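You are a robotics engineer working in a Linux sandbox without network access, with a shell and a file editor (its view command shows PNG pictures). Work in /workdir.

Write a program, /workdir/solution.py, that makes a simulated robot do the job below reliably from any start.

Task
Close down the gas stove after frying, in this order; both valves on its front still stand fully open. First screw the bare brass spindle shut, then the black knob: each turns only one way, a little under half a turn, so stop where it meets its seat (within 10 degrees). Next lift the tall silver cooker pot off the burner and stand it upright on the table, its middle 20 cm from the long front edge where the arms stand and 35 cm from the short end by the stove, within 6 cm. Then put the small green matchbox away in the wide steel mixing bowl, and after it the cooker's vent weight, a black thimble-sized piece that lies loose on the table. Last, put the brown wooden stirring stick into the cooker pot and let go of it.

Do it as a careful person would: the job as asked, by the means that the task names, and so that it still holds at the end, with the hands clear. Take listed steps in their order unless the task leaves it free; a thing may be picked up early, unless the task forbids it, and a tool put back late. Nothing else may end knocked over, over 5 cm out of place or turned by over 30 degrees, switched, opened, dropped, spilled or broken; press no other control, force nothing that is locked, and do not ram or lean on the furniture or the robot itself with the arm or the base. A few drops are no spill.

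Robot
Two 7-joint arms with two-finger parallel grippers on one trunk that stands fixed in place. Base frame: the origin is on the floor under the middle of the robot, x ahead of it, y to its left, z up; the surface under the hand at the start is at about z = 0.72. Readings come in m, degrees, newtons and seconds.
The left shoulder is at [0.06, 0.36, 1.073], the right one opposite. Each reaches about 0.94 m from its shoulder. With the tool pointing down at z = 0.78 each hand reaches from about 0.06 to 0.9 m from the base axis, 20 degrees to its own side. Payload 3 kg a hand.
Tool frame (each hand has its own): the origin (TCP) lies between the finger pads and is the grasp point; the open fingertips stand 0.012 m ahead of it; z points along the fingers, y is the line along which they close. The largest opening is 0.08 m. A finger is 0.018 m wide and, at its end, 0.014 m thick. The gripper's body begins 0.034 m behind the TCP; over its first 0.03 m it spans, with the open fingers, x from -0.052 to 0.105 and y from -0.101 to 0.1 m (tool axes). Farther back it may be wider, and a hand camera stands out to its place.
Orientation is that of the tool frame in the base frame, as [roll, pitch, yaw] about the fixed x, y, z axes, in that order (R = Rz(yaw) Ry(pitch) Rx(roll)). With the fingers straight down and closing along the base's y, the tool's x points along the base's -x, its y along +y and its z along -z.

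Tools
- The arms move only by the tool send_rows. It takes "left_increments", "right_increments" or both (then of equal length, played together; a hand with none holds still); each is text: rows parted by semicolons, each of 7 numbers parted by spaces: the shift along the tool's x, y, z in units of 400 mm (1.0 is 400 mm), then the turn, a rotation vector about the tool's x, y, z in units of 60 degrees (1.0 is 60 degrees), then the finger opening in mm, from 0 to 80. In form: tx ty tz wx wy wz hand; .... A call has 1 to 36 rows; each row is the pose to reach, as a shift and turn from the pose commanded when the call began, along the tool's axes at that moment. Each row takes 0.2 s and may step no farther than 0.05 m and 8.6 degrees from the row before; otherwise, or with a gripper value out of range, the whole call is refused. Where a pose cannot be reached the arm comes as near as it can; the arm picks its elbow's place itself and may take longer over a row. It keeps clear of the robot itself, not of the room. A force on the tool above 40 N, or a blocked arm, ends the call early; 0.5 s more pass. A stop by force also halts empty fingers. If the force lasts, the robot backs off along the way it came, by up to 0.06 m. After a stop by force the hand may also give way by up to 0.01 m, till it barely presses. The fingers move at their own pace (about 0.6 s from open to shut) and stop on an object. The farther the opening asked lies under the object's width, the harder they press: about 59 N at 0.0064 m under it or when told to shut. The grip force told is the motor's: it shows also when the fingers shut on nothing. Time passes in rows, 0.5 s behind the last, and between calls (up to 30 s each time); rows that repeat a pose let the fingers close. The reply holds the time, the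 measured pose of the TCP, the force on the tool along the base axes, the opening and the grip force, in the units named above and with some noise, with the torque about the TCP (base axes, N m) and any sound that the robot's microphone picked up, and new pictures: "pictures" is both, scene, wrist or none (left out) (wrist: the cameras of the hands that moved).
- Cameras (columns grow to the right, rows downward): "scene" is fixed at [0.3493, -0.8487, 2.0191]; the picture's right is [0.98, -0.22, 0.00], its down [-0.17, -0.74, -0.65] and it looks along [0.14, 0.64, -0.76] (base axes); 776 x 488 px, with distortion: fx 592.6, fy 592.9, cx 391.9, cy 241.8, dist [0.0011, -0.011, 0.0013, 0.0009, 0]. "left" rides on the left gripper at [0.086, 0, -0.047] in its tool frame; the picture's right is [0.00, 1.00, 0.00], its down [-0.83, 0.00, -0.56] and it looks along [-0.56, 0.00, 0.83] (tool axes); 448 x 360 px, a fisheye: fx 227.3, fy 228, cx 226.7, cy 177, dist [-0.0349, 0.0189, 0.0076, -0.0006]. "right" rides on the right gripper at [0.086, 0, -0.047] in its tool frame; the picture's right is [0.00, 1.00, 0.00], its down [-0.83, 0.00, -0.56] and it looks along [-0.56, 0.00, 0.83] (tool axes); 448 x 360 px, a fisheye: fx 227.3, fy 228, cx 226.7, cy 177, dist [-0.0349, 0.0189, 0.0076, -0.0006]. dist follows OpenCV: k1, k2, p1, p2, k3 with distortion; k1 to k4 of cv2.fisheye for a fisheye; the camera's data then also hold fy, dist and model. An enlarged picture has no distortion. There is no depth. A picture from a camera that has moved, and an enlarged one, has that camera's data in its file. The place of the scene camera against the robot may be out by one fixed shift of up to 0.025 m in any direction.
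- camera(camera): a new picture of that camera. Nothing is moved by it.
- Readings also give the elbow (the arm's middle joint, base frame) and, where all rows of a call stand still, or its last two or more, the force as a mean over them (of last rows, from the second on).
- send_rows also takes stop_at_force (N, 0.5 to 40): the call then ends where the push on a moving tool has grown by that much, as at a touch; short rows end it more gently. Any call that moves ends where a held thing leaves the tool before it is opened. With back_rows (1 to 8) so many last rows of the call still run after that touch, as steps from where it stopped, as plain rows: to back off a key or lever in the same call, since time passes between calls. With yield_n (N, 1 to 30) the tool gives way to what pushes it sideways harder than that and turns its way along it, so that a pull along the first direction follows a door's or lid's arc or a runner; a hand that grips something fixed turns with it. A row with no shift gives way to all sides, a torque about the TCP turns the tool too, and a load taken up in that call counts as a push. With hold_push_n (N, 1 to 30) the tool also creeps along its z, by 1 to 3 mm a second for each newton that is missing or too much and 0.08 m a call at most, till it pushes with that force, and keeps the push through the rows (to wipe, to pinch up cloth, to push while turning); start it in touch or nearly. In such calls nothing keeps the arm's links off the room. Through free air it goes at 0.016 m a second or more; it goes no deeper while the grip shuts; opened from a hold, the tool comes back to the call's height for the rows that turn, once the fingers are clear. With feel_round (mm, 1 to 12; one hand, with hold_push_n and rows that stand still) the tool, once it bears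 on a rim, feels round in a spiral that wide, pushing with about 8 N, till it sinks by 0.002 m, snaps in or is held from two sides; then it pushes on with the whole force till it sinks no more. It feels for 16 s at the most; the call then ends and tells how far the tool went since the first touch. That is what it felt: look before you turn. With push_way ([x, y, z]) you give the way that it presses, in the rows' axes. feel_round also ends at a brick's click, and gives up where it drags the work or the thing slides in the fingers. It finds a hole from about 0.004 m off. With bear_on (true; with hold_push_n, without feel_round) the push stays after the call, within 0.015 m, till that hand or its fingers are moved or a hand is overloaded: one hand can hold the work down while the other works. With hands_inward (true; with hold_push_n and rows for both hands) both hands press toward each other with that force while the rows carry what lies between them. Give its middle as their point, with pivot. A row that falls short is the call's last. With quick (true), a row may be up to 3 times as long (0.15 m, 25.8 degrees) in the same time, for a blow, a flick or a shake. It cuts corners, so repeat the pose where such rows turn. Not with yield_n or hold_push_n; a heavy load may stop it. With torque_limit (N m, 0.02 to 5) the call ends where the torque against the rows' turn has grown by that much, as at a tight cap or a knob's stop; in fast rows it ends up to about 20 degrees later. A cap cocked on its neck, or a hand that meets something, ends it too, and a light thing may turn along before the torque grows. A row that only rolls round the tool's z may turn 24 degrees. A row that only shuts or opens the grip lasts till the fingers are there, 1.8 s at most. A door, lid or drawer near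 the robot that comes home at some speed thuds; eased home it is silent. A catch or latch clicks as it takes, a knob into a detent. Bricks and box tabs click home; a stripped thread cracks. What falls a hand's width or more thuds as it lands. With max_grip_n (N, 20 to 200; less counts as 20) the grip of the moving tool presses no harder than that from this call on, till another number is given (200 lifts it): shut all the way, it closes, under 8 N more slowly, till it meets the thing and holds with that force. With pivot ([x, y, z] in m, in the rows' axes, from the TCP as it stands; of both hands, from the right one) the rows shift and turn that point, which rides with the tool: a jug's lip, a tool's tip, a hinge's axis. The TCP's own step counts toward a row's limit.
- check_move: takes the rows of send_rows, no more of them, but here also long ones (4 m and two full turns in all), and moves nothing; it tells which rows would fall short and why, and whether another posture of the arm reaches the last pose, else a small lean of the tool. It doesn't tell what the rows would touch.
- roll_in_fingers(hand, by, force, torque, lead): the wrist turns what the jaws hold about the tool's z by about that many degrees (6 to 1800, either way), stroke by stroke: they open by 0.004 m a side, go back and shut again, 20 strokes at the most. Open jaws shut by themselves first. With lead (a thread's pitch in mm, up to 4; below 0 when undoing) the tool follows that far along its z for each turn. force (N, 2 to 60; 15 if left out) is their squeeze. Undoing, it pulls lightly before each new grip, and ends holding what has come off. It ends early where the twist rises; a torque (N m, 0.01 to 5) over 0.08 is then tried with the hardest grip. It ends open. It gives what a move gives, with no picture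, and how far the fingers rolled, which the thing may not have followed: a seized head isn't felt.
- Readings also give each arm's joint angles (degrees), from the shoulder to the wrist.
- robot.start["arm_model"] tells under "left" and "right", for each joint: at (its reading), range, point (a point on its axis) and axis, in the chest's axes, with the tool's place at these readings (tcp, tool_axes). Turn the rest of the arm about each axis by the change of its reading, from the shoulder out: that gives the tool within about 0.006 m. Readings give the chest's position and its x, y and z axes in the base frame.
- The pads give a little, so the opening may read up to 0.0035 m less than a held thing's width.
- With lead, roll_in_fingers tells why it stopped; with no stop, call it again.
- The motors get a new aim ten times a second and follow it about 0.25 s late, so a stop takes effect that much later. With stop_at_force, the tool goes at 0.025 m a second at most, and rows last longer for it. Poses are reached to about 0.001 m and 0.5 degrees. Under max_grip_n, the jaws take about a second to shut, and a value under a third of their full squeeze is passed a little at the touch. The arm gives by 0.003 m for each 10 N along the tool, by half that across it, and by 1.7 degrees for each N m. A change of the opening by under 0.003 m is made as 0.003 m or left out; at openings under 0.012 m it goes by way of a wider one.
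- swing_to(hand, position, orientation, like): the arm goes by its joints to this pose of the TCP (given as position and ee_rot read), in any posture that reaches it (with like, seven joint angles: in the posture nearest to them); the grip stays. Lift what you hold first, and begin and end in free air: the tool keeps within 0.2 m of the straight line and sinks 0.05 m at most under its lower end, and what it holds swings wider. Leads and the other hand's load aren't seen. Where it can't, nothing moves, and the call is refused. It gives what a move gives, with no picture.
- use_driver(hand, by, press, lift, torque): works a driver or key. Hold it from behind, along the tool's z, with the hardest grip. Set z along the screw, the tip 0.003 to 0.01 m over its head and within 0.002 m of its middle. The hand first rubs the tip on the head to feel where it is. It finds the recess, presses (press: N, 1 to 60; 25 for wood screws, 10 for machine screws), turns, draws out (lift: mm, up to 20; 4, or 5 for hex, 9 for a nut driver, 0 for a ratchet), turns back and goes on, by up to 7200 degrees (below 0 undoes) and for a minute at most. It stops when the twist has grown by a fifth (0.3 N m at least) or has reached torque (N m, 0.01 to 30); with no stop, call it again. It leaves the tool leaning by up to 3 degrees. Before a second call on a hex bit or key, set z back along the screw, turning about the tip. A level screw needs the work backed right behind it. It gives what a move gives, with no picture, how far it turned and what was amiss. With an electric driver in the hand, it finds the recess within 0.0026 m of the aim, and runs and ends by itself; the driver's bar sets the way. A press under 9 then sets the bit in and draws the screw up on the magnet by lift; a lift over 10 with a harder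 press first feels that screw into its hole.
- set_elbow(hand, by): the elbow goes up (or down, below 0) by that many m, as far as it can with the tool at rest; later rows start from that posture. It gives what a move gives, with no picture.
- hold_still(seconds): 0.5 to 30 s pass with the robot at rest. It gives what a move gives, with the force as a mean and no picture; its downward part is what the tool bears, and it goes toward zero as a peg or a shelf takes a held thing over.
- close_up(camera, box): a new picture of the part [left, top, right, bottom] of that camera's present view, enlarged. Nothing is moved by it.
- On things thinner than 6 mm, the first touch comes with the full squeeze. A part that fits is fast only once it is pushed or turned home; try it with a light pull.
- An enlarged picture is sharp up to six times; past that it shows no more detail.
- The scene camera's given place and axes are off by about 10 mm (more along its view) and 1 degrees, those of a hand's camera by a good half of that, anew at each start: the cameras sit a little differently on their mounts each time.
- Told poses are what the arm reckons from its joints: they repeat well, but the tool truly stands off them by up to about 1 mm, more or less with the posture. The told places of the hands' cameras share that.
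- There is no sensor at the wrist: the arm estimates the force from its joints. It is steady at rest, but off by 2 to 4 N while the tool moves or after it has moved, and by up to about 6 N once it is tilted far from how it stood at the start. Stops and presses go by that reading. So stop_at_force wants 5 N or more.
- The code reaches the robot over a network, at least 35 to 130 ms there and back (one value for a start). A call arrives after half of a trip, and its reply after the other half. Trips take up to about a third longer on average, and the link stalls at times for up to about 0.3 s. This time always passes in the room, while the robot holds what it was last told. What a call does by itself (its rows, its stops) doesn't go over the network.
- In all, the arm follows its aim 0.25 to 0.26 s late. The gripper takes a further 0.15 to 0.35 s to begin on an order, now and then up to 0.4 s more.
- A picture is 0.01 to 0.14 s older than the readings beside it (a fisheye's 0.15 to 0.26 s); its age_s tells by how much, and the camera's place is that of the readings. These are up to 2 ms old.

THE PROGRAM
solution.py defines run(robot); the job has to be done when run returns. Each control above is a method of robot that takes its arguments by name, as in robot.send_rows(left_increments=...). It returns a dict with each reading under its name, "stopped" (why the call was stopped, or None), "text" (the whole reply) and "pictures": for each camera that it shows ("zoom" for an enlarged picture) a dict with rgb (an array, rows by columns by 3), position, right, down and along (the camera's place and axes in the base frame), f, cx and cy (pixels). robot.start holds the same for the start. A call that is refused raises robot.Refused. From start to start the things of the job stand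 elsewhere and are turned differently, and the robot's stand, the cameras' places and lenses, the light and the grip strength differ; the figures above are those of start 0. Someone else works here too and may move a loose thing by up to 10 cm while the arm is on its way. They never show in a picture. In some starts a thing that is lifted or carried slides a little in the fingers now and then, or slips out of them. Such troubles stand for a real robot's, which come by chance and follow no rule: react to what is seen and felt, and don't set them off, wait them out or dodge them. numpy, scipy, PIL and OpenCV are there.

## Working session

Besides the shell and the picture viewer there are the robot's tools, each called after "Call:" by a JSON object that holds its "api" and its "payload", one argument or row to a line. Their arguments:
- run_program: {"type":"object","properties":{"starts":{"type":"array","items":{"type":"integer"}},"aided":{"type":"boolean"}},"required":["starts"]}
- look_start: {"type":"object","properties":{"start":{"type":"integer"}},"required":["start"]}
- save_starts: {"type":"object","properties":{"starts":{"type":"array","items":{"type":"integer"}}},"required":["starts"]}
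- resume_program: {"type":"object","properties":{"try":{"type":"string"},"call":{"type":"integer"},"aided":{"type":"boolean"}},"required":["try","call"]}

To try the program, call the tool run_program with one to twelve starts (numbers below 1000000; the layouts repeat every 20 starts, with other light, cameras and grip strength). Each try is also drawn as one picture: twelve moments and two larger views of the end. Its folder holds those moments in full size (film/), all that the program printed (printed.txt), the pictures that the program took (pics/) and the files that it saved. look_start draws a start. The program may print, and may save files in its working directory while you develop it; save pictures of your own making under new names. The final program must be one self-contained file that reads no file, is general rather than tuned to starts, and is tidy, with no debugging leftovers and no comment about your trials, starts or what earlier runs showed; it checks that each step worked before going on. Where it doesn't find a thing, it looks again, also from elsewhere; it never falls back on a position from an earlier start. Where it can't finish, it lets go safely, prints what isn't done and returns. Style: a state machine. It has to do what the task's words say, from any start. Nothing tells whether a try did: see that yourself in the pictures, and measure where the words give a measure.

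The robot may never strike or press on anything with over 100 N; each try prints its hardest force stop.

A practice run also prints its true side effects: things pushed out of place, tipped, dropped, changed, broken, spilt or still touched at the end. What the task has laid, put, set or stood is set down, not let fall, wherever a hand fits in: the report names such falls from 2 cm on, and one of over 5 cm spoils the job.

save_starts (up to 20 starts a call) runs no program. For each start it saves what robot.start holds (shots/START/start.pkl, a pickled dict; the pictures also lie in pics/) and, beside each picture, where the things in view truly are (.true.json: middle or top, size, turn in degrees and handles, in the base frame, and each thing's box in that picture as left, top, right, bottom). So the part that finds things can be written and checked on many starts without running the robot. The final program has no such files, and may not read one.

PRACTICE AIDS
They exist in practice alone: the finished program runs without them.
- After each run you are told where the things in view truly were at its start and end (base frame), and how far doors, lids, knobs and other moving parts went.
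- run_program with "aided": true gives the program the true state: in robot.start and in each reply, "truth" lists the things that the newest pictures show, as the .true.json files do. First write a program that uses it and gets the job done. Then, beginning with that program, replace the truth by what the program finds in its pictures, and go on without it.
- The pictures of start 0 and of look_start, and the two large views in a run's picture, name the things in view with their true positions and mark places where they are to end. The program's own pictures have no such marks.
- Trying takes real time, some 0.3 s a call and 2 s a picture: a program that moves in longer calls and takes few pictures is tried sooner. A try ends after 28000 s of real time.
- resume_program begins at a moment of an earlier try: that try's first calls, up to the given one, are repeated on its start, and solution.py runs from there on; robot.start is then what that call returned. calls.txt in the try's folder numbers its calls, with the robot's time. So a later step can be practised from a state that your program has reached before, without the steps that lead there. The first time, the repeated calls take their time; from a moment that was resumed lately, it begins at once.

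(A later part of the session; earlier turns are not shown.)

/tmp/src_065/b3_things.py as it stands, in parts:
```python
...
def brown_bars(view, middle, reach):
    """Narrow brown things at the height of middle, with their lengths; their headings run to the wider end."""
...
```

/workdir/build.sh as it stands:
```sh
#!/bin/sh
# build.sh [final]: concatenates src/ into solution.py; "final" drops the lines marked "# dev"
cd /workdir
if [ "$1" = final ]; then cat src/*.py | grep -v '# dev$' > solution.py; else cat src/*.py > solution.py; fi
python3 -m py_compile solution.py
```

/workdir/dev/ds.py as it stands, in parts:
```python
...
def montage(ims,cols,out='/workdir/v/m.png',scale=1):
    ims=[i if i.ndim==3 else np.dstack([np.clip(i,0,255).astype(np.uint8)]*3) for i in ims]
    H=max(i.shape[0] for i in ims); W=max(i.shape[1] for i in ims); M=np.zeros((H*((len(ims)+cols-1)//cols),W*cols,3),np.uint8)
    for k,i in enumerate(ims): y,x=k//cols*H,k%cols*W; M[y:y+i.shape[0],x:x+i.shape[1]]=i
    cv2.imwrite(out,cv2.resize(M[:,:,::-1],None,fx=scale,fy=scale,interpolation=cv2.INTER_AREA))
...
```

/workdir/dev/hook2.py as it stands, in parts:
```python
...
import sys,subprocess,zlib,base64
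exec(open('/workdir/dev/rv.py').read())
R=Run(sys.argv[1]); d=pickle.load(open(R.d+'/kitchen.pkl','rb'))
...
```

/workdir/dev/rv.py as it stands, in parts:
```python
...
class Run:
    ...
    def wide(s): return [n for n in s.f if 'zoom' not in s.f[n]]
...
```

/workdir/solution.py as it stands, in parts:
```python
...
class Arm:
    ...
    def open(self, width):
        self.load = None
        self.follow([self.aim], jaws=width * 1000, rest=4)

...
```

```bash
cd /workdir && ./build.sh final; wc -l solution.py; grep -n '# dev\|[^.]log(\|pickle\|__import__' solution.py; awk 'length>120' solution.py | wc -l; python3 - <<'E'
import ast,builtins,collections
s=open('/workdir/solution.py').read(); t=ast.parse(s)
defs=set(); uses=collections.Counter()
for n in ast.walk(t):
    if isinstance(n,(ast.FunctionDef,ast.ClassDef)): defs.add(n.name)
    elif isinstance(n,ast.Name):
        (defs.add(n.id) if isinstance(n.ctx,ast.Store) else uses.update([n.id]))
    elif isinstance(n,ast.arg): defs.add(n.arg)
    elif isinstance(n,ast.alias): defs.add(n.asname or n.name)
    elif isinstance(n,ast.ExceptHandler) and n.name: defs.add(n.name)
    elif isinstance(n,ast.Attribute): uses.update([n.attr])
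print('undefined',[n.id for n in ast.walk(t) if isinstance(n,ast.Name) and n.id not in defs and not hasattr(builtins,n.id)])
print('unused',[d for d in defs if d not in uses])
E
cp solution.py /tmp/final_070.py; cp -r src /tmp/src_070; ls runs | grep -o 'start[0-9]*' | sort -u | grep -c 'start3[789][0-9]'; ls runs | grep 'start3[789][0-9]'
```

```text
1734 solution.py
0
undefined []
unused ['make_room', 'survey', 'calibrate', '_', '__init__', 'stick', 'weight', 'review', 'matchbox']
5
069_start370
069_start371
069_start372
069_start378
069_start383
```

Call:
{"api": "run_program", "payload": {
  "starts": [373,374,375,376,377,379,380,381,382,385,388,392]
}}

```text
start 373: the program ran to its end; ended at 631 s after 343 calls; force stops 0; side effects: none; picture: runs/070_start373/film.png
truly, at the start (base frame, m): black gas knob middle [0.711, -0.042, 0.795], turned to 160.0 degrees (shut 0.0, open 160.0); pressure cooker pot middle [0.883, 0.303, 0.913], turned -90.0 degrees; cooking table top [0.585, -0.266, 0.72], turned -90.0 degrees; matchbox middle [0.622, 0.278, 0.727], turned -42.0 degrees; steel mixing bowl middle [0.384, -0.082, 0.751], turned 6.0 degrees; cooker vent weight middle [0.307, -0.284, 0.729], turned -48.0 degrees; wooden stirring stick middle [0.346, 0.259, 0.724], turned -91.0 degrees
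truly, at the end (base frame, m): brass gas spindle middle [0.711, 0.321, 0.795], turned to 0.0 degrees (shut 0.0, open 160.0); black gas knob middle [0.711, -0.043, 0.795], turned to 0.0 degrees (shut 0.0, open 160.0); pressure cooker pot middle [0.433, 0.127, 0.788], turned -90.0 degrees; cooking table top [0.585, -0.266, 0.72], turned -90.0 degrees; matchbox middle [0.378, -0.086, 0.731], turned -133.0 degrees; steel mixing bowl middle [0.384, -0.082, 0.751], turned 6.0 degrees; cooker vent weight middle [0.403, -0.102, 0.733], turned 27.0 degrees; wooden stirring stick middle [0.435, 0.126, 0.767], turned -94.0 degrees
truly, parts that move: black gas knob turns from 0 (shut) to 160 (open) degrees: 160 at the start, -0 to 160 on the way, 0 at the end; brass gas spindle turns from 0 (shut) to 160 (open) degrees: 160 at the start, -0 to 160 on the way, 0 at the end; power key slides from 0 (shut) to 2 (open) mm: -0 at the start, -0 to -0 on the way, -0 at the end; plus key slides from 0 (shut) to 2 (open) mm: -0 at the start, -0 to -0 on the way, -0 at the end; minus key slides from 0 (shut) to 2 (open) mm: -0 at the start, -0 to -0 on the way, -0 at the end; matchbox tray slides from 0 (shut) to 36 (open) mm: 0 at the start, 0 to 0.1 on the way, 0.1 at the end
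make_room: the fingers have not closed on the stick where they should
the stick was let go in its vessel and is not on the table, but it does not show

start 374: the program ran to its end; ended at 550 s after 317 calls; force stops 1, the hardest at 40 N; side effects: wooden stirring stick was let fall 2 cm into its place; picture: runs/070_start374/film.png
truly, at the start (base frame, m): brass gas spindle middle [0.711, 0.322, 0.795], turned to 160.0 degrees (shut 0.0, open 160.0); black gas knob middle [0.711, -0.042, 0.795], turned to 160.0 degrees (shut 0.0, open 160.0); pressure cooker pot middle [0.883, 0.303, 0.913], turned -90.0 degrees; cooking table top [0.585, -0.266, 0.72], turned -90.0 degrees; matchbox middle [0.622, 0.278, 0.727], turned -42.0 degrees; steel mixing bowl middle [0.314, -0.119, 0.751], turned -10.0 degrees; cooker vent weight middle [0.504, -0.349, 0.729], turned -6.0 degrees; wooden stirring stick middle [0.334, 0.302, 0.724], turned -154.0 degrees; power key middle [0.744, -0.097, 0.898], slid to -0.0 (shut 0.0, open 0.002); blue jar lid middle [0.648, -0.139, 0.838], turned -90.0 degrees; plus key middle [0.753, -0.057, 0.9], slid to -0.0 (shut 0.0, open 0.002); minus key middle [0.759, 0.033, 0.9], slid to -0.0 (shut 0.0, open 0.002)
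truly, at the end (base frame, m): brass gas spindle middle [0.711, 0.322, 0.795], turned to 0.0 degrees (shut 0.0, open 160.0); black gas knob middle [0.711, -0.042, 0.795], turned to 0.0 degrees (shut 0.0, open 160.0); pressure cooker pot middle [0.426, 0.125, 0.788], turned -90.0 degrees; cooking table top [0.585, -0.266, 0.72], turned -90.0 degrees; matchbox middle [0.311, -0.106, 0.731], turned -90.0 degrees; steel mixing bowl middle [0.314, -0.119, 0.751], turned -10.0 degrees; cooker vent weight middle [0.343, -0.12, 0.733], turned 10.0 degrees; wooden stirring stick middle [0.422, 0.124, 0.768], turned -74.0 degrees
truly, parts that move: brass gas spindle turns from 0 (shut) to 160 (open) degrees: 160 at the start, -0 to 160 on the way, 0 at the end; black gas knob turns from 0 (shut) to 160 (open) degrees: 160 at the start, -0 to 160 on the way, 0 at the end; power key slides from 0 (shut) to 2 (open) mm: -0 at the start, -0 to -0 on the way, -0 at the end; plus key slides from 0 (shut) to 2 (open) mm: -0 at the start, -0 to -0 on the way, -0 at the end; minus key slides from 0 (shut) to 2 (open) mm: -0 at the start, -0 to -0 on the way, -0 at the end; matchbox tray slides from 0 (shut) to 36 (open) mm: 0 at the start, 0 to 0 on the way, 0 at the end
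make_room: the fingers have not closed on the stick where they should

start 375: the program ran to its end; ended at 506 s after 296 calls; force stops 0; side effects: none; picture: runs/070_start375/film.png
truly, at the start (base frame, m): brass gas spindle middle [0.711, 0.272, 0.795], turned to 160.0 degrees (shut 0.0, open 160.0); black gas knob middle [0.711, -0.092, 0.795], turned to 160.0 degrees (shut 0.0, open 160.0); pressure cooker pot middle [0.883, 0.253, 0.913], turned -90.0 degrees; cooking table top [0.585, -0.316, 0.72], turned -90.0 degrees; matchbox middle [0.622, 0.228, 0.727], turned -42.0 degrees; steel mixing bowl middle [0.358, -0.168, 0.751], turned -151.0 degrees; cooker vent weight middle [0.408, -0.397, 0.729], turned -101.0 degrees; wooden stirring stick middle [0.428, 0.198, 0.724], turned -66.0 degrees; power key middle [0.744, -0.147, 0.898], slid to -0.0 (shut 0.0, open 0.002); plus key middle [0.753, -0.107, 0.9], slid to -0.0 (shut 0.0, open 0.002); blue jar lid middle [0.648, -0.189, 0.838], turned -90.0 degrees; egg middle [0.873, -0.102, 0.927], turned 169.0 degrees; minus key middle [0.759, -0.017, 0.9], slid to -0.0 (shut 0.0, open 0.002); egg middle [0.88, -0.048, 0.927], turned 22.0 degrees; egg middle [0.925, -0.106, 0.927], turned -178.0 degrees; turmeric jar middle [0.648, -0.189, 0.781], turned -90.0 degrees
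truly, at the end (base frame, m): brass gas spindle middle [0.711, 0.272, 0.795], turned to 0.0 degrees (shut 0.0, open 160.0); black gas knob middle [0.711, -0.092, 0.795], turned to 0.0 degrees (shut 0.0, open 160.0); pressure cooker pot middle [0.427, 0.077, 0.788], turned -90.0 degrees; cooking table top [0.585, -0.316, 0.72], turned -90.0 degrees; matchbox middle [0.364, -0.157, 0.731], turned -136.0 degrees; steel mixing bowl middle [0.358, -0.168, 0.751], turned -151.0 degrees; cooker vent weight middle [0.379, -0.186, 0.733], turned -11.0 degrees; wooden stirring stick middle [0.433, 0.079, 0.768], turned -70.0 degrees
truly, parts that move: brass gas spindle turns from 0 (shut) to 160 (open) degrees: 160 at the start, -0 to 160 on the way, 0 at the end; black gas knob turns from 0 (shut) to 160 (open) degrees: 160 at the start, -0 to 160 on the way, 0 at the end; power key slides from 0 (shut) to 2 (open) mm: -0 at the start, -0 to -0 on the way, -0 at the end; plus key slides from 0 (shut) to 2 (open) mm: -0 at the start, -0 to -0 on the way, -0 at the end; minus key slides from 0 (shut) to 2 (open) mm: -0 at the start, -0 to -0 on the way, -0 at the end; matchbox tray slides from 0 (shut) to 36 (open) mm: 0 at the start, 0 to 0 on the way, 0 at the end

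start 376: the program ran to its end; ended at 493 s after 275 calls; force stops 0; side effects: none; picture: runs/070_start376/film.png
truly, at the start (base frame, m): black gas knob middle [0.661, -0.142, 0.795], turned to 160.0 degrees (shut 0.0, open 160.0); pressure cooker pot middle [0.833, 0.203, 0.913], turned -90.0 degrees; cooking table top [0.535, -0.366, 0.72], turned -90.0 degrees; matchbox middle [0.572, 0.178, 0.727], turned -42.0 degrees; steel mixing bowl middle [0.361, -0.202, 0.751], turned -116.0 degrees; cooker vent weight middle [0.44, -0.511, 0.729], turned 106.0 degrees; wooden stirring stick middle [0.377, 0.125, 0.724], turned -111.0 degrees; power key middle [0.694, -0.197, 0.898], slid to -0.0 (shut 0.0, open 0.002); plus key middle [0.703, -0.157, 0.9], slid to -0.0 (shut 0.0, open 0.002); blue jar lid middle [0.598, -0.239, 0.838], turned -90.0 degrees
truly, at the end (base frame, m): black gas knob middle [0.661, -0.142, 0.795], turned to 0.0 degrees (shut 0.0, open 160.0); pressure cooker pot middle [0.376, 0.031, 0.788], turned -93.0 degrees; cooking table top [0.535, -0.366, 0.72], turned -90.0 degrees; matchbox middle [0.357, -0.192, 0.731], turned -60.0 degrees; steel mixing bowl middle [0.361, -0.202, 0.751], turned -116.0 degrees; cooker vent weight middle [0.379, -0.233, 0.733], turned -118.0 degrees; wooden stirring stick middle [0.378, 0.033, 0.768], turned -70.0 degrees
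truly, parts that move: black gas knob turns from 0 (shut) to 160 (open) degrees: 160 at the start, -0 to 160 on the way, 0 at the end; power key slides from 0 (shut) to 2 (open) mm: -0 at the start, -0 to -0 on the way, -0 at the end; plus key slides from 0 (shut) to 2 (open) mm: -0 at the start, -0 to -0 on the way, -0 at the end; brass gas spindle turns from 0 (shut) to 160 (open) degrees: 160 at the start, -0 to 160 on the way, 0 at the end; minus key slides from 0 (shut) to 2 (open) mm: -0 at the start, -0 to -0 on the way, -0 at the end; matchbox tray slides from 0 (shut) to 36 (open) mm: 0 at the start, 0 to 0 on the way, 0 at the end

start 377: the program ran to its end; ended at 658 s after 407 calls; force stops 0; side effects: wooden stirring stick was let fall 2 cm into its place; picture: runs/070_start377/film.png
truly, at the start (base frame, m): black gas knob middle [0.711, -0.042, 0.795], turned to 160.0 degrees (shut 0.0, open 160.0); pressure cooker pot middle [0.883, 0.303, 0.913], turned -90.0 degrees; cooking table top [0.585, -0.266, 0.72], turned -90.0 degrees; matchbox middle [0.622, 0.278, 0.727], turned -42.0 degrees; steel mixing bowl middle [0.43, -0.11, 0.751], turned -90.0 degrees; cooker vent weight middle [0.441, -0.215, 0.729], turned 46.0 degrees; wooden stirring stick middle [0.369, 0.226, 0.724], turned 148.0 degrees
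truly, at the end (base frame, m): black gas knob middle [0.711, -0.042, 0.795], turned to 0.0 degrees (shut 0.0, open 160.0); pressure cooker pot middle [0.426, 0.12, 0.788], turned -94.0 degrees; cooking table top [0.585, -0.266, 0.72], turned -90.0 degrees; matchbox middle [0.428, -0.115, 0.731], turned -105.0 degrees; steel mixing bowl middle [0.43, -0.11, 0.751], turned -90.0 degrees; cooker vent weight middle [0.464, -0.117, 0.733], turned 91.0 degrees; wooden stirring stick middle [0.425, 0.119, 0.767], turned 90.0 degrees
truly, parts that move: black gas knob turns from 0 (shut) to 160 (open) degrees: 160 at the start, -0 to 160 on the way, 0 at the end; brass gas spindle turns from 0 (shut) to 160 (open) degrees: 160 at the start, -0 to 160 on the way, 0 at the end; power key slides from 0 (shut) to 2 (open) mm: -0 at the start, -0 to -0 on the way, -0 at the end; plus key slides from 0 (shut) to 2 (open) mm: -0 at the start, -0 to -0 on the way, -0 at the end; minus key slides from 0 (shut) to 2 (open) mm: -0 at the start, -0 to -0 on the way, -0 at the end; matchbox tray slides from 0 (shut) to 36 (open) mm: 0 at the start, 0 to 0 on the way, 0 at the end
make_room: the right arm was stopped (stopped in row 4 (right hand): the held thing left the tool; the commanded pose is now the measured one)

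start 379: the program ran to its end; ended at 441 s after 254 calls; force stops 0; side effects: wooden stirring stick was let fall 2 cm into its place; picture: runs/070_start379/film.png
truly, at the start (base frame, m): brass gas spindle middle [0.711, 0.272, 0.795], turned to 160.0 degrees (shut 0.0, open 160.0); black gas knob middle [0.711, -0.092, 0.795], turned to 160.0 degrees (shut 0.0, open 160.0); pressure cooker pot middle [0.883, 0.253, 0.913], turned -90.0 degrees; cooking table top [0.585, -0.316, 0.72], turned -90.0 degrees; matchbox middle [0.622, 0.228, 0.727], turned -42.0 degrees; steel mixing bowl middle [0.364, -0.157, 0.751], turned -170.0 degrees; cooker vent weight middle [0.437, -0.466, 0.729], turned 128.0 degrees; wooden stirring stick middle [0.463, 0.253, 0.724], turned -34.0 degrees; power key middle [0.744, -0.147, 0.898], slid to -0.0 (shut 0.0, open 0.002); plus key middle [0.753, -0.107, 0.9], slid to -0.0 (shut 0.0, open 0.002); blue jar lid middle [0.648, -0.189, 0.838], turned -90.0 degrees; egg middle [0.873, -0.102, 0.927], turned 169.0 degrees; minus key middle [0.759, -0.017, 0.9], slid to -0.0 (shut 0.0, open 0.002); egg middle [0.88, -0.048, 0.927], turned 22.0 degrees; egg middle [0.925, -0.106, 0.927], turned -178.0 degrees
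truly, at the end (base frame, m): brass gas spindle middle [0.711, 0.272, 0.795], turned to 0.0 degrees (shut 0.0, open 160.0); black gas knob middle [0.711, -0.092, 0.795], turned to 0.0 degrees (shut 0.0, open 160.0); pressure cooker pot middle [0.425, 0.073, 0.788], turned -90.0 degrees; cooking table top [0.585, -0.316, 0.72], turned -90.0 degrees; matchbox middle [0.359, -0.165, 0.731], turned -104.0 degrees; steel mixing bowl middle [0.364, -0.157, 0.751], turned -170.0 degrees; cooker vent weight middle [0.371, -0.125, 0.733], turned -112.0 degrees; wooden stirring stick middle [0.424, 0.073, 0.768], turned -73.0 degrees
truly, parts that move: brass gas spindle turns from 0 (shut) to 160 (open) degrees: 160 at the start, -0 to 160 on the way, 0 at the end; black gas knob turns from 0 (shut) to 160 (open) degrees: 160 at the start, -0 to 160 on the way, 0 at the end; power key slides from 0 (shut) to 2 (open) mm: -0 at the start, -0 to -0 on the way, -0 at the end; plus key slides from 0 (shut) to 2 (open) mm: -0 at the start, -0 to -0 on the way, -0 at the end; minus key slides from 0 (shut) to 2 (open) mm: -0 at the start, -0 to -0 on the way, -0 at the end; matchbox tray slides from 0 (shut) to 36 (open) mm: 0 at the start, 0 to 0 on the way, 0 at the end

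start 380: the program ran to its end; ended at 511 s after 306 calls; force stops 0; side effects: none; picture: runs/070_start380/film.png
truly, at the start (base frame, m): brass gas spindle middle [0.661, 0.272, 0.795], turned to 160.0 degrees (shut 0.0, open 160.0); black gas knob middle [0.661, -0.092, 0.795], turned to 160.0 degrees (shut 0.0, open 160.0); pressure cooker pot middle [0.833, 0.253, 0.913], turned -90.0 degrees; cooking table top [0.535, -0.316, 0.72], turned -90.0 degrees; matchbox middle [0.572, 0.228, 0.727], turned -42.0 degrees; steel mixing bowl middle [0.272, -0.136, 0.751], turned 73.0 degrees; cooker vent weight middle [0.279, -0.287, 0.729], turned 100.0 degrees; wooden stirring stick middle [0.303, 0.286, 0.724], turned 175.0 degrees; plus key middle [0.703, -0.107, 0.9], slid to -0.0 (shut 0.0, open 0.002); minus key middle [0.709, -0.017, 0.9], slid to -0.0 (shut 0.0, open 0.002); egg middle [0.823, -0.102, 0.927], turned 169.0 degrees; egg middle [0.83, -0.048, 0.927], turned 22.0 degrees; blue jar lid middle [0.598, -0.189, 0.838], turned -90.0 degrees; egg middle [0.875, -0.106, 0.927], turned -178.0 degrees; induction cooktop middle [0.832, -0.073, 0.872], turned -94.0 degrees; egg middle [0.896, -0.049, 0.927], turned 115.0 degrees
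truly, at the end (base frame, m): brass gas spindle middle [0.661, 0.272, 0.795], turned to 0.0 degrees (shut 0.0, open 160.0); black gas knob middle [0.661, -0.092, 0.795], turned to 0.0 degrees (shut 0.0, open 160.0); pressure cooker pot middle [0.373, 0.069, 0.788], turned -93.0 degrees; cooking table top [0.535, -0.316, 0.72], turned -90.0 degrees; matchbox middle [0.283, -0.128, 0.731], turned -150.0 degrees; steel mixing bowl middle [0.272, -0.136, 0.751], turned 73.0 degrees; cooker vent weight middle [0.244, -0.153, 0.733], turned 101.0 degrees; wooden stirring stick middle [0.371, 0.071, 0.774], turned 106.0 degrees
truly, parts that move: brass gas spindle turns from 0 (shut) to 160 (open) degrees: 160 at the start, -0 to 160 on the way, 0 at the end; black gas knob turns from 0 (shut) to 160 (open) degrees: 160 at the start, -0 to 160 on the way, 0 at the end; plus key slides from 0 (shut) to 2 (open) mm: -0 at the start, -0 to -0 on the way, -0 at the end; minus key slides from 0 (shut) to 2 (open) mm: -0 at the start, -0 to -0 on the way, -0 at the end; power key slides from 0 (shut) to 2 (open) mm: -0 at the start, -0 to -0 on the way, -0 at the end; matchbox tray slides from 0 (shut) to 36 (open) mm: 0 at the start, 0 to 0 on the way, 0 at the end

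start 381: the program ran to its end; ended at 474 s after 276 calls; force stops 0; side effects: cooker vent weight was let fall 2 cm into its place; picture: runs/070_start381/film.png
truly, at the start (base frame, m): brass gas spindle middle [0.661, 0.272, 0.795], turned to 160.0 degrees (shut 0.0, open 160.0); black gas knob middle [0.661, -0.092, 0.795], turned to 160.0 degrees (shut 0.0, open 160.0); pressure cooker pot middle [0.833, 0.253, 0.913], turned -90.0 degrees; cooking table top [0.535, -0.316, 0.72], turned -90.0 degrees; matchbox middle [0.572, 0.228, 0.727], turned -42.0 degrees; steel mixing bowl middle [0.332, -0.146, 0.751], turned 29.0 degrees; cooker vent weight middle [0.407, -0.288, 0.729], turned 47.0 degrees; wooden stirring stick middle [0.248, 0.229, 0.724], turned -34.0 degrees; blue jar lid middle [0.598, -0.189, 0.838], turned -90.0 degrees; power key middle [0.694, -0.147, 0.898], slid to -0.0 (shut 0.0, open 0.002)
truly, at the end (base frame, m): brass gas spindle middle [0.661, 0.272, 0.795], turned to 0.0 degrees (shut 0.0, open 160.0); black gas knob middle [0.661, -0.092, 0.795], turned to 0.0 degrees (shut 0.0, open 160.0); pressure cooker pot middle [0.377, 0.07, 0.788], turned -93.0 degrees; cooking table top [0.535, -0.316, 0.72], turned -90.0 degrees; matchbox middle [0.333, -0.153, 0.731], turned -60.0 degrees; steel mixing bowl middle [0.332, -0.146, 0.751], turned 29.0 degrees; cooker vent weight middle [0.318, -0.118, 0.733], turned 47.0 degrees; wooden stirring stick middle [0.376, 0.07, 0.767], turned -91.0 degrees
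truly, parts that move: brass gas spindle turns from 0 (shut) to 160 (open) degrees: 160 at the start, -0 to 160 on the way, 0 at the end; black gas knob turns from 0 (shut) to 160 (open) degrees: 160 at the start, -0 to 160 on the way, 0 at the end; power key slides from 0 (shut) to 2 (open) mm: -0 at the start, -0 to -0 on the way, -0 at the end; plus key slides from 0 (shut) to 2 (open) mm: -0 at the start, -0 to -0 on the way, -0 at the end; minus key slides from 0 (shut) to 2 (open) mm: -0 at the start, -0 to -0 on the way, -0 at the end; matchbox tray slides from 0 (shut) to 36 (open) mm: 0 at the start, 0 to 0 on the way, 0 at the end

start 382: the program ran to its end; ended at 558 s after 319 calls; force stops 1, the hardest at 40 N; side effects: none; picture: runs/070_start382/film.png
truly, at the start (base frame, m): black gas knob middle [0.661, -0.042, 0.795], turned to 160.0 degrees (shut 0.0, open 160.0); pressure cooker pot middle [0.833, 0.303, 0.913], turned -90.0 degrees; cooking table top [0.535, -0.266, 0.72], turned -90.0 degrees; matchbox middle [0.572, 0.278, 0.727], turned -42.0 degrees; steel mixing bowl middle [0.266, -0.156, 0.751], turned -77.0 degrees; cooker vent weight middle [0.352, -0.298, 0.729], turned 17.0 degrees; wooden stirring stick middle [0.353, 0.25, 0.724], turned -8.0 degrees; power key middle [0.694, -0.097, 0.898], slid to -0.0 (shut 0.0, open 0.002); plus key middle [0.703, -0.057, 0.9], slid to -0.0 (shut 0.0, open 0.002); blue jar lid middle [0.598, -0.139, 0.838], turned -90.0 degrees; egg middle [0.824, -0.052, 0.927], turned 169.0 degrees; egg middle [0.83, 0.002, 0.927], turned 22.0 degrees; egg middle [0.875, -0.056, 0.927], turned -178.0 degrees; induction cooktop middle [0.833, -0.023, 0.872], turned -94.0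 degrees; turmeric jar middle [0.598, -0.139, 0.781], turned -90.0 degrees; egg middle [0.896, 0.001, 0.927], turned 115.0 degrees
truly, at the end (base frame, m): pressure cooker pot middle [0.377, 0.119, 0.788], turned -94.0 degrees; cooking table top [0.535, -0.266, 0.72], turned -90.0 degrees; matchbox middle [0.271, -0.143, 0.731], turned -120.0 degrees; steel mixing bowl middle [0.266, -0.156, 0.751], turned -77.0 degrees; cooker vent weight middle [0.25, -0.179, 0.733], turned 107.0 degrees; wooden stirring stick middle [0.375, 0.118, 0.767], turned -92.0 degrees
truly, parts that move: black gas knob turns from 0 (shut) to 160 (open) degrees: 160 at the start, -0 to 160 on the way, 0 at the end; power key slides from 0 (shut) to 2 (open) mm: -0 at the start, -0 to -0 on the way, -0 at the end; plus key slides from 0 (shut) to 2 (open) mm: -0 at the start, -0 to -0 on the way, -0 at the end; brass gas spindle turns from 0 (shut) to 160 (open) degrees: 160 at the start, -0 to 160 on the way, 0 at the end; minus key slides from 0 (shut) to 2 (open) mm: -0 at the start, -0 to -0 on the way, -0 at the end; matchbox tray slides from 0 (shut) to 36 (open) mm: 0 at the start, 0 to 0 on the way, 0 at the end
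stick: the fingers have not closed on the stick where they should

start 385: the program ran to its end; ended at 528 s after 314 calls; force stops 0; side effects: wooden stirring stick was let fall 2 cm into its place; picture: runs/070_start385/film.png
truly, at the start (base frame, m): brass gas spindle middle [0.661, 0.322, 0.795], turned to 160.0 degrees (shut 0.0, open 160.0); black gas knob middle [0.661, -0.042, 0.795], turned to 160.0 degrees (shut 0.0, open 160.0); pressure cooker pot middle [0.833, 0.303, 0.913], turned -90.0 degrees; cooking table top [0.535, -0.266, 0.72], turned -90.0 degrees; matchbox middle [0.572, 0.278, 0.727], turned -42.0 degrees; steel mixing bowl middle [0.384, -0.086, 0.751], turned -21.0 degrees; cooker vent weight middle [0.207, -0.218, 0.729], turned 91.0 degrees; wooden stirring stick middle [0.283, 0.35, 0.724], turned 7.0 degrees; power key middle [0.694, -0.097, 0.898], slid to -0.0 (shut 0.0, open 0.002); plus key middle [0.703, -0.057, 0.9], slid to -0.0 (shut 0.0, open 0.002); minus key middle [0.709, 0.033, 0.9], slid to -0.0 (shut 0.0, open 0.002); blue jar lid middle [0.598, -0.139, 0.838], turned -90.0 degrees; egg middle [0.824, -0.052, 0.927], turned 169.0 degrees; egg middle [0.83, 0.002, 0.927], turned 22.0 degrees
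truly, at the end (base frame, m): brass gas spindle middle [0.661, 0.321, 0.795], turned to 0.0 degrees (shut 0.0, open 160.0); black gas knob middle [0.661, -0.043, 0.795], turned to 0.0 degrees (shut 0.0, open 160.0); pressure cooker pot middle [0.378, 0.12, 0.788], turned -92.0 degrees; cooking table top [0.535, -0.266, 0.72], turned -90.0 degrees; matchbox middle [0.39, -0.091, 0.731], turned -45.0 degrees; steel mixing bowl middle [0.384, -0.086, 0.751], turned -21.0 degrees; cooker vent weight middle [0.364, -0.105, 0.733], turned 76.0 degrees; wooden stirring stick middle [0.381, 0.117, 0.768], turned -117.0 degrees
truly, parts that move: brass gas spindle turns from 0 (shut) to 160 (open) degrees: 160 at the start, 0 to 160 on the way, 0 at the end; black gas knob turns from 0 (shut) to 160 (open) degrees: 160 at the start, -0 to 160 on the way, 0 at the end; power key slides from 0 (shut) to 2 (open) mm: -0 at the start, -0 to -0 on the way, -0 at the end; plus key slides from 0 (shut) to 2 (open) mm: -0 at the start, -0 to -0 on the way, -0 at the end; minus key slides from 0 (shut) to 2 (open) mm: -0 at the start, -0 to -0 on the way, -0 at the end; matchbox tray slides from 0 (shut) to 36 (open) mm: 0 at the start, 0 to 0 on the way, 0 at the end

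start 388: the program ran to its end; ended at 465 s after 277 calls; force stops 0; side effects: none; picture: runs/070_start388/film.png
truly, at the start (base frame, m): black gas knob middle [0.761, 0.008, 0.795], turned to 160.0 degrees (shut 0.0, open 160.0); pressure cooker pot middle [0.933, 0.353, 0.913], turned -90.0 degrees; cooking table top [0.635, -0.216, 0.72], turned -90.0 degrees; matchbox middle [0.672, 0.328, 0.727], turned -42.0 degrees; steel mixing bowl middle [0.349, -0.121, 0.751], turned -8.0 degrees; cooker vent weight middle [0.288, -0.287, 0.729], turned -108.0 degrees; wooden stirring stick middle [0.523, 0.441, 0.724], turned 19.0 degrees
truly, at the end (base frame, m): brass gas spindle middle [0.761, 0.372, 0.795], turned to 0.0 degrees (shut 0.0, open 160.0); black gas knob middle [0.761, 0.008, 0.795], turned to 0.0 degrees (shut 0.0, open 160.0); pressure cooker pot middle [0.477, 0.177, 0.788], turned -90.0 degrees; cooking table top [0.635, -0.216, 0.72], turned -90.0 degrees; matchbox middle [0.355, -0.113, 0.731], turned -120.0 degrees; steel mixing bowl middle [0.349, -0.121, 0.751], turned -8.0 degrees; cooker vent weight middle [0.324, -0.105, 0.733], turned 12.0 degrees; wooden stirring stick middle [0.48, 0.177, 0.768], turned -76.0 degrees
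truly, parts that move: black gas knob turns from 0 (shut) to 160 (open) degrees: 160 at the start, -0 to 160 on the way, 0 at the end; brass gas spindle turns from 0 (shut) to 160 (open) degrees: 160 at the start, -0 to 160 on the way, 0 at the end; power key slides from 0 (shut) to 2 (open) mm: -0 at the start, -0 to -0 on the way, -0 at the end; plus key slides from 0 (shut) to 2 (open) mm: -0 at the start, -0 to -0 on the way, -0 at the end; minus key slides from 0 (shut) to 2 (open) mm: -0 at the start, -0 to -0 on the way, -0 at the end; matchbox tray slides from 0 (shut) to 36 (open) mm: 0 at the start, 0 to 0 on the way, 0 at the end
stick: the fingers have not closed on the stick where they should

start 392: the program ran to its end; ended at 624 s after 358 calls; force stops 1, the hardest at 40 N; side effects: none; picture: runs/070_start392/film.png
truly, at the start (base frame, m): brass gas spindle middle [0.661, 0.322, 0.795], turned to 160.0 degrees (shut 0.0, open 160.0); black gas knob middle [0.661, -0.042, 0.795], turned to 160.0 degrees (shut 0.0, open 160.0); pressure cooker pot middle [0.833, 0.303, 0.913], turned -90.0 degrees; cooking table top [0.535, -0.266, 0.72], turned -90.0 degrees; matchbox middle [0.572, 0.278, 0.727], turned -42.0 degrees; steel mixing bowl middle [0.358, -0.136, 0.751], turned -15.0 degrees; cooker vent weight middle [0.473, -0.098, 0.729], turned -93.0 degrees; wooden stirring stick middle [0.377, 0.267, 0.724], turned -62.0 degrees; power key middle [0.694, -0.097, 0.898], slid to -0.0 (shut 0.0, open 0.002); plus key middle [0.703, -0.057, 0.9], slid to -0.0 (shut 0.0, open 0.002); blue jar lid middle [0.598, -0.139, 0.838], turned -90.0 degrees; minus key middle [0.709, 0.033, 0.9], slid to -0.0 (shut 0.0,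 open 0.002); egg middle [0.824, -0.052, 0.927], turned 169.0 degrees; turmeric jar middle [0.598, -0.139, 0.781], turned -90.0 degrees; egg middle [0.83, 0.002, 0.927], turned 22.0 degrees
truly, at the end (base frame, m): brass gas spindle middle [0.661, 0.321, 0.795], turned to 0.0 degrees (shut 0.0, open 160.0); black gas knob middle [0.661, -0.043, 0.795], turned to 0.0 degrees (shut 0.0, open 160.0); pressure cooker pot middle [0.373, 0.122, 0.788], turned -92.0 degrees; cooking table top [0.535, -0.266, 0.72], turned -90.0 degrees; matchbox middle [0.357, -0.128, 0.731], turned -120.0 degrees; steel mixing bowl middle [0.358, -0.136, 0.751], turned -15.0 degrees; cooker vent weight middle [0.384, -0.152, 0.733], turned -92.0 degrees; wooden stirring stick middle [0.374, 0.122, 0.767], turned -73.0 degrees
truly, parts that move: brass gas spindle turns from 0 (shut) to 160 (open) degrees: 160 at the start, -0 to 160 on the way, 0 at the end; black gas knob turns from 0 (shut) to 160 (open) degrees: 160 at the start, -0 to 160 on the way, 0 at the end; power key slides from 0 (shut) to 2 (open) mm: -0 at the start, -0 to -0 on the way, -0 at the end; plus key slides from 0 (shut) to 2 (open) mm: -0 at the start, -0 to -0 on the way, -0 at the end; minus key slides from 0 (shut) to 2 (open) mm: -0 at the start, -0 to -0 on the way, -0 at the end; matchbox tray slides from 0 (shut) to 36 (open) mm: 0 at the start, 0 to 0 on the way, 0 at the end
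make_room: the right arm does not reach [ 0.35 -0.41  0.76]
stick: the right arm was stopped (stopped in row 4 (right hand): the held thing left the tool; the commanded pose is now the measured one)
```

```bash
cd /workdir; cat > /tmp/a.py <<'E'
exec(open('/workdir/dev/rv.py').read())
ims=[]
for s in (373,374,375,376,377,379,380,381,382,385,388,392):
    f=sorted(glob.glob(f'/workdir/runs/070_start{s}/film/*.png'))[-1]
    im=cv2.resize(cv2.imread(f),(440,277),interpolation=cv2.INTER_AREA); cv2.putText(im,str(s),(5,20),0,0.7,(0,255,255),2); ims.append(im)
cv2.imwrite('/workdir/v/ends.png',np.vstack([np.hstack(ims[i:i+3]) for i in range(0,12,3)]))
R=Run('070_start373'); w=R.wide()[-9:]; print(w)
c=np.array([0.433,0.127,0.855])
for n in w: print(n,R[n].position.round(2),[(b.centre.round(3),round(l,3)) for b,l in brown_bars(R[n],c-Z*0.08,0.12)])
montage([R[n].rgb for n in w[:3]],3)
E
python3 /tmp/a.py
```

```text
[360, 367, 369, 371, 375, 378, 381, 384, 388]
360 [0.43 0.04 1.11] [(array([0.466, 0.157, 0.775]), 0.019), (array([0.509, 0.122, 0.775]), 0.014), (array([0.499, 0.08 , 0.775]), 0.006), (array([0.48 , 0.126, 0.775]), 0.007), (array([0.435, 0.121, 0.775]), 0.005)]
367 [0.45 0.14 1.11] [(array([0.499, 0.178, 0.775]), 0.019)]
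369 [0.42 0.12 1.11] [(array([0.5  , 0.173, 0.775]), 0.031), (array([0.508, 0.128, 0.775]), 0.008), (array([0.497, 0.089, 0.775]), 0.008)]
371 [ 0.4  -0.27  1.21] []
375 [0.39 0.2  1.21] [(array([0.499, 0.18 , 0.775]), 0.021)]
378 [ 0.66 -0.14  1.22] [(array([0.487, 0.188, 0.775]), 0.042), (array([0.493, 0.151, 0.775]), 0.027)]
381 [0.69 0.36 1.21] []
384 [ 0.69 -0.34  1.21] []
388 [0.67 0.15 1.21] []
```

View /workdir/v/ends.png

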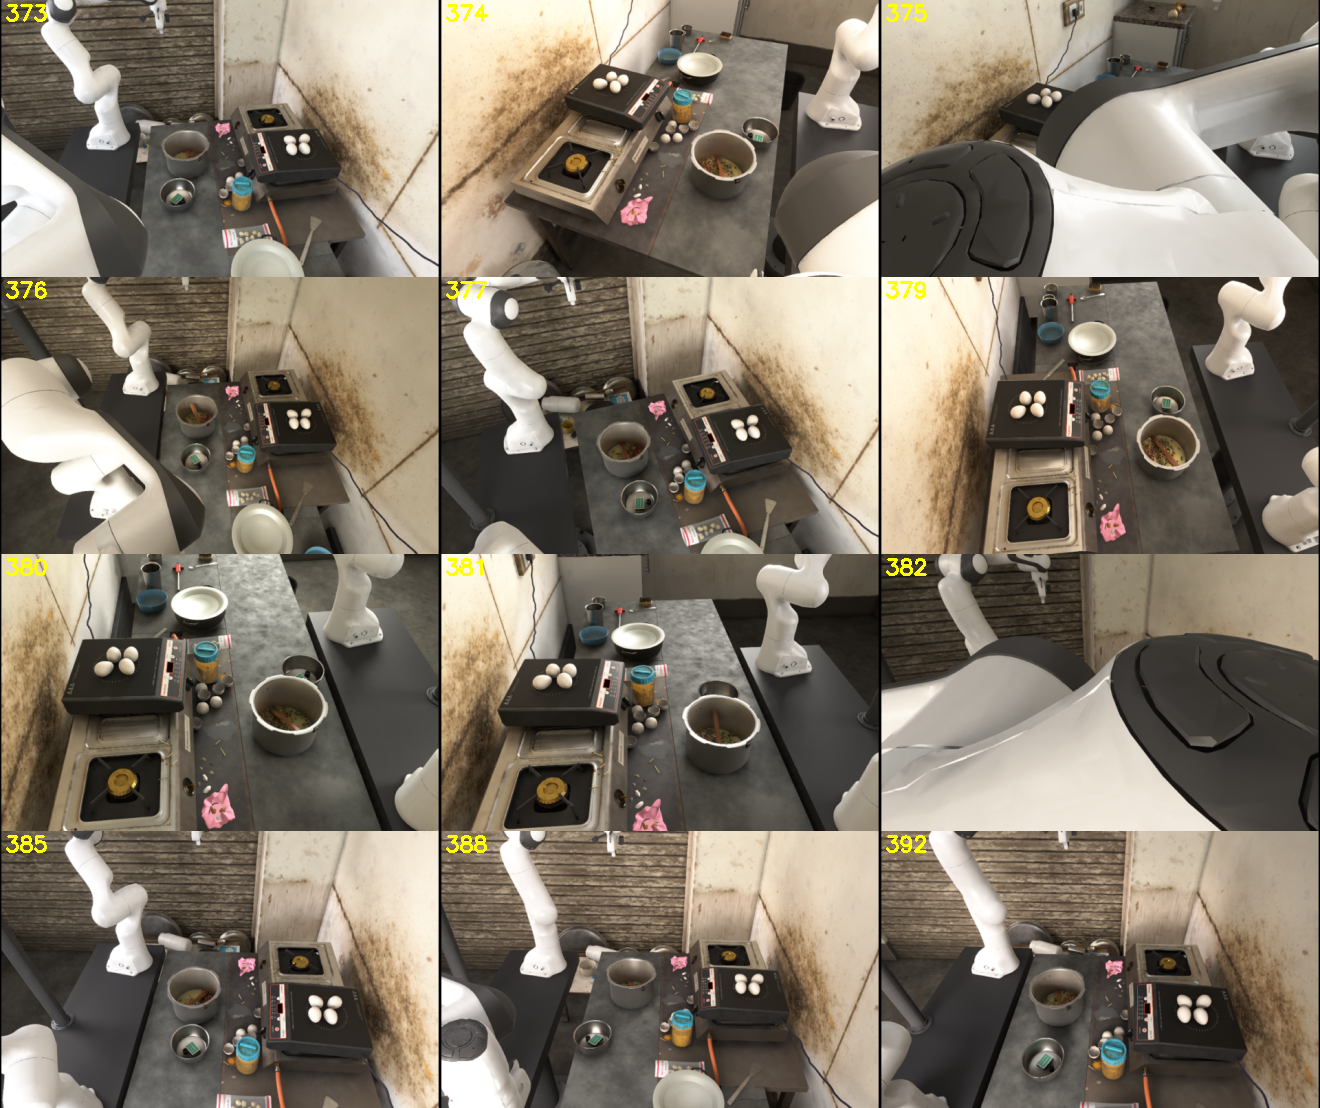

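View /workdir/v/m.png

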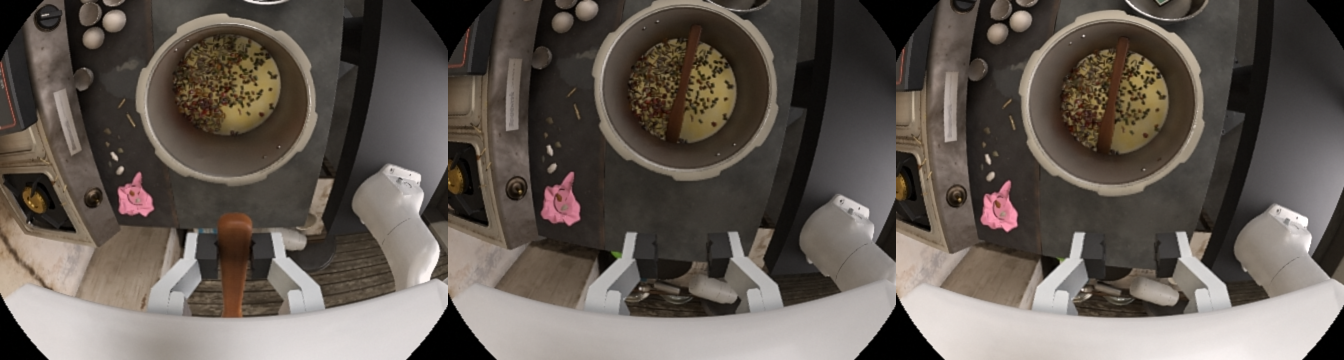

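```bash
cd /workdir && cmp solution.py /tmp/final_070.py && echo same && wc -l solution.py && python3 -m py_compile solution.py && echo compiles && grep -nE "open\(|pickle|truth|imwrite|np\.load|np\.save" solution.py | head
```

```text
same
1734 solution.py
compiles
597:    def is_open(self, point):
857:    def open(self, width):
1169:            arm.open(WIDEST)
1204:        arm.open(0.024)
1269:        arm.open(POT_RELEASE)
1341:            if "weight" in self.touched and score > ALONE and kitchen.is_open(point):
1444:        arm.open(0.024)
1554:            arm.open(opening)
1562:            arm.open(opening)
1676:        arm.open(arm.opening + RELEASE)
```

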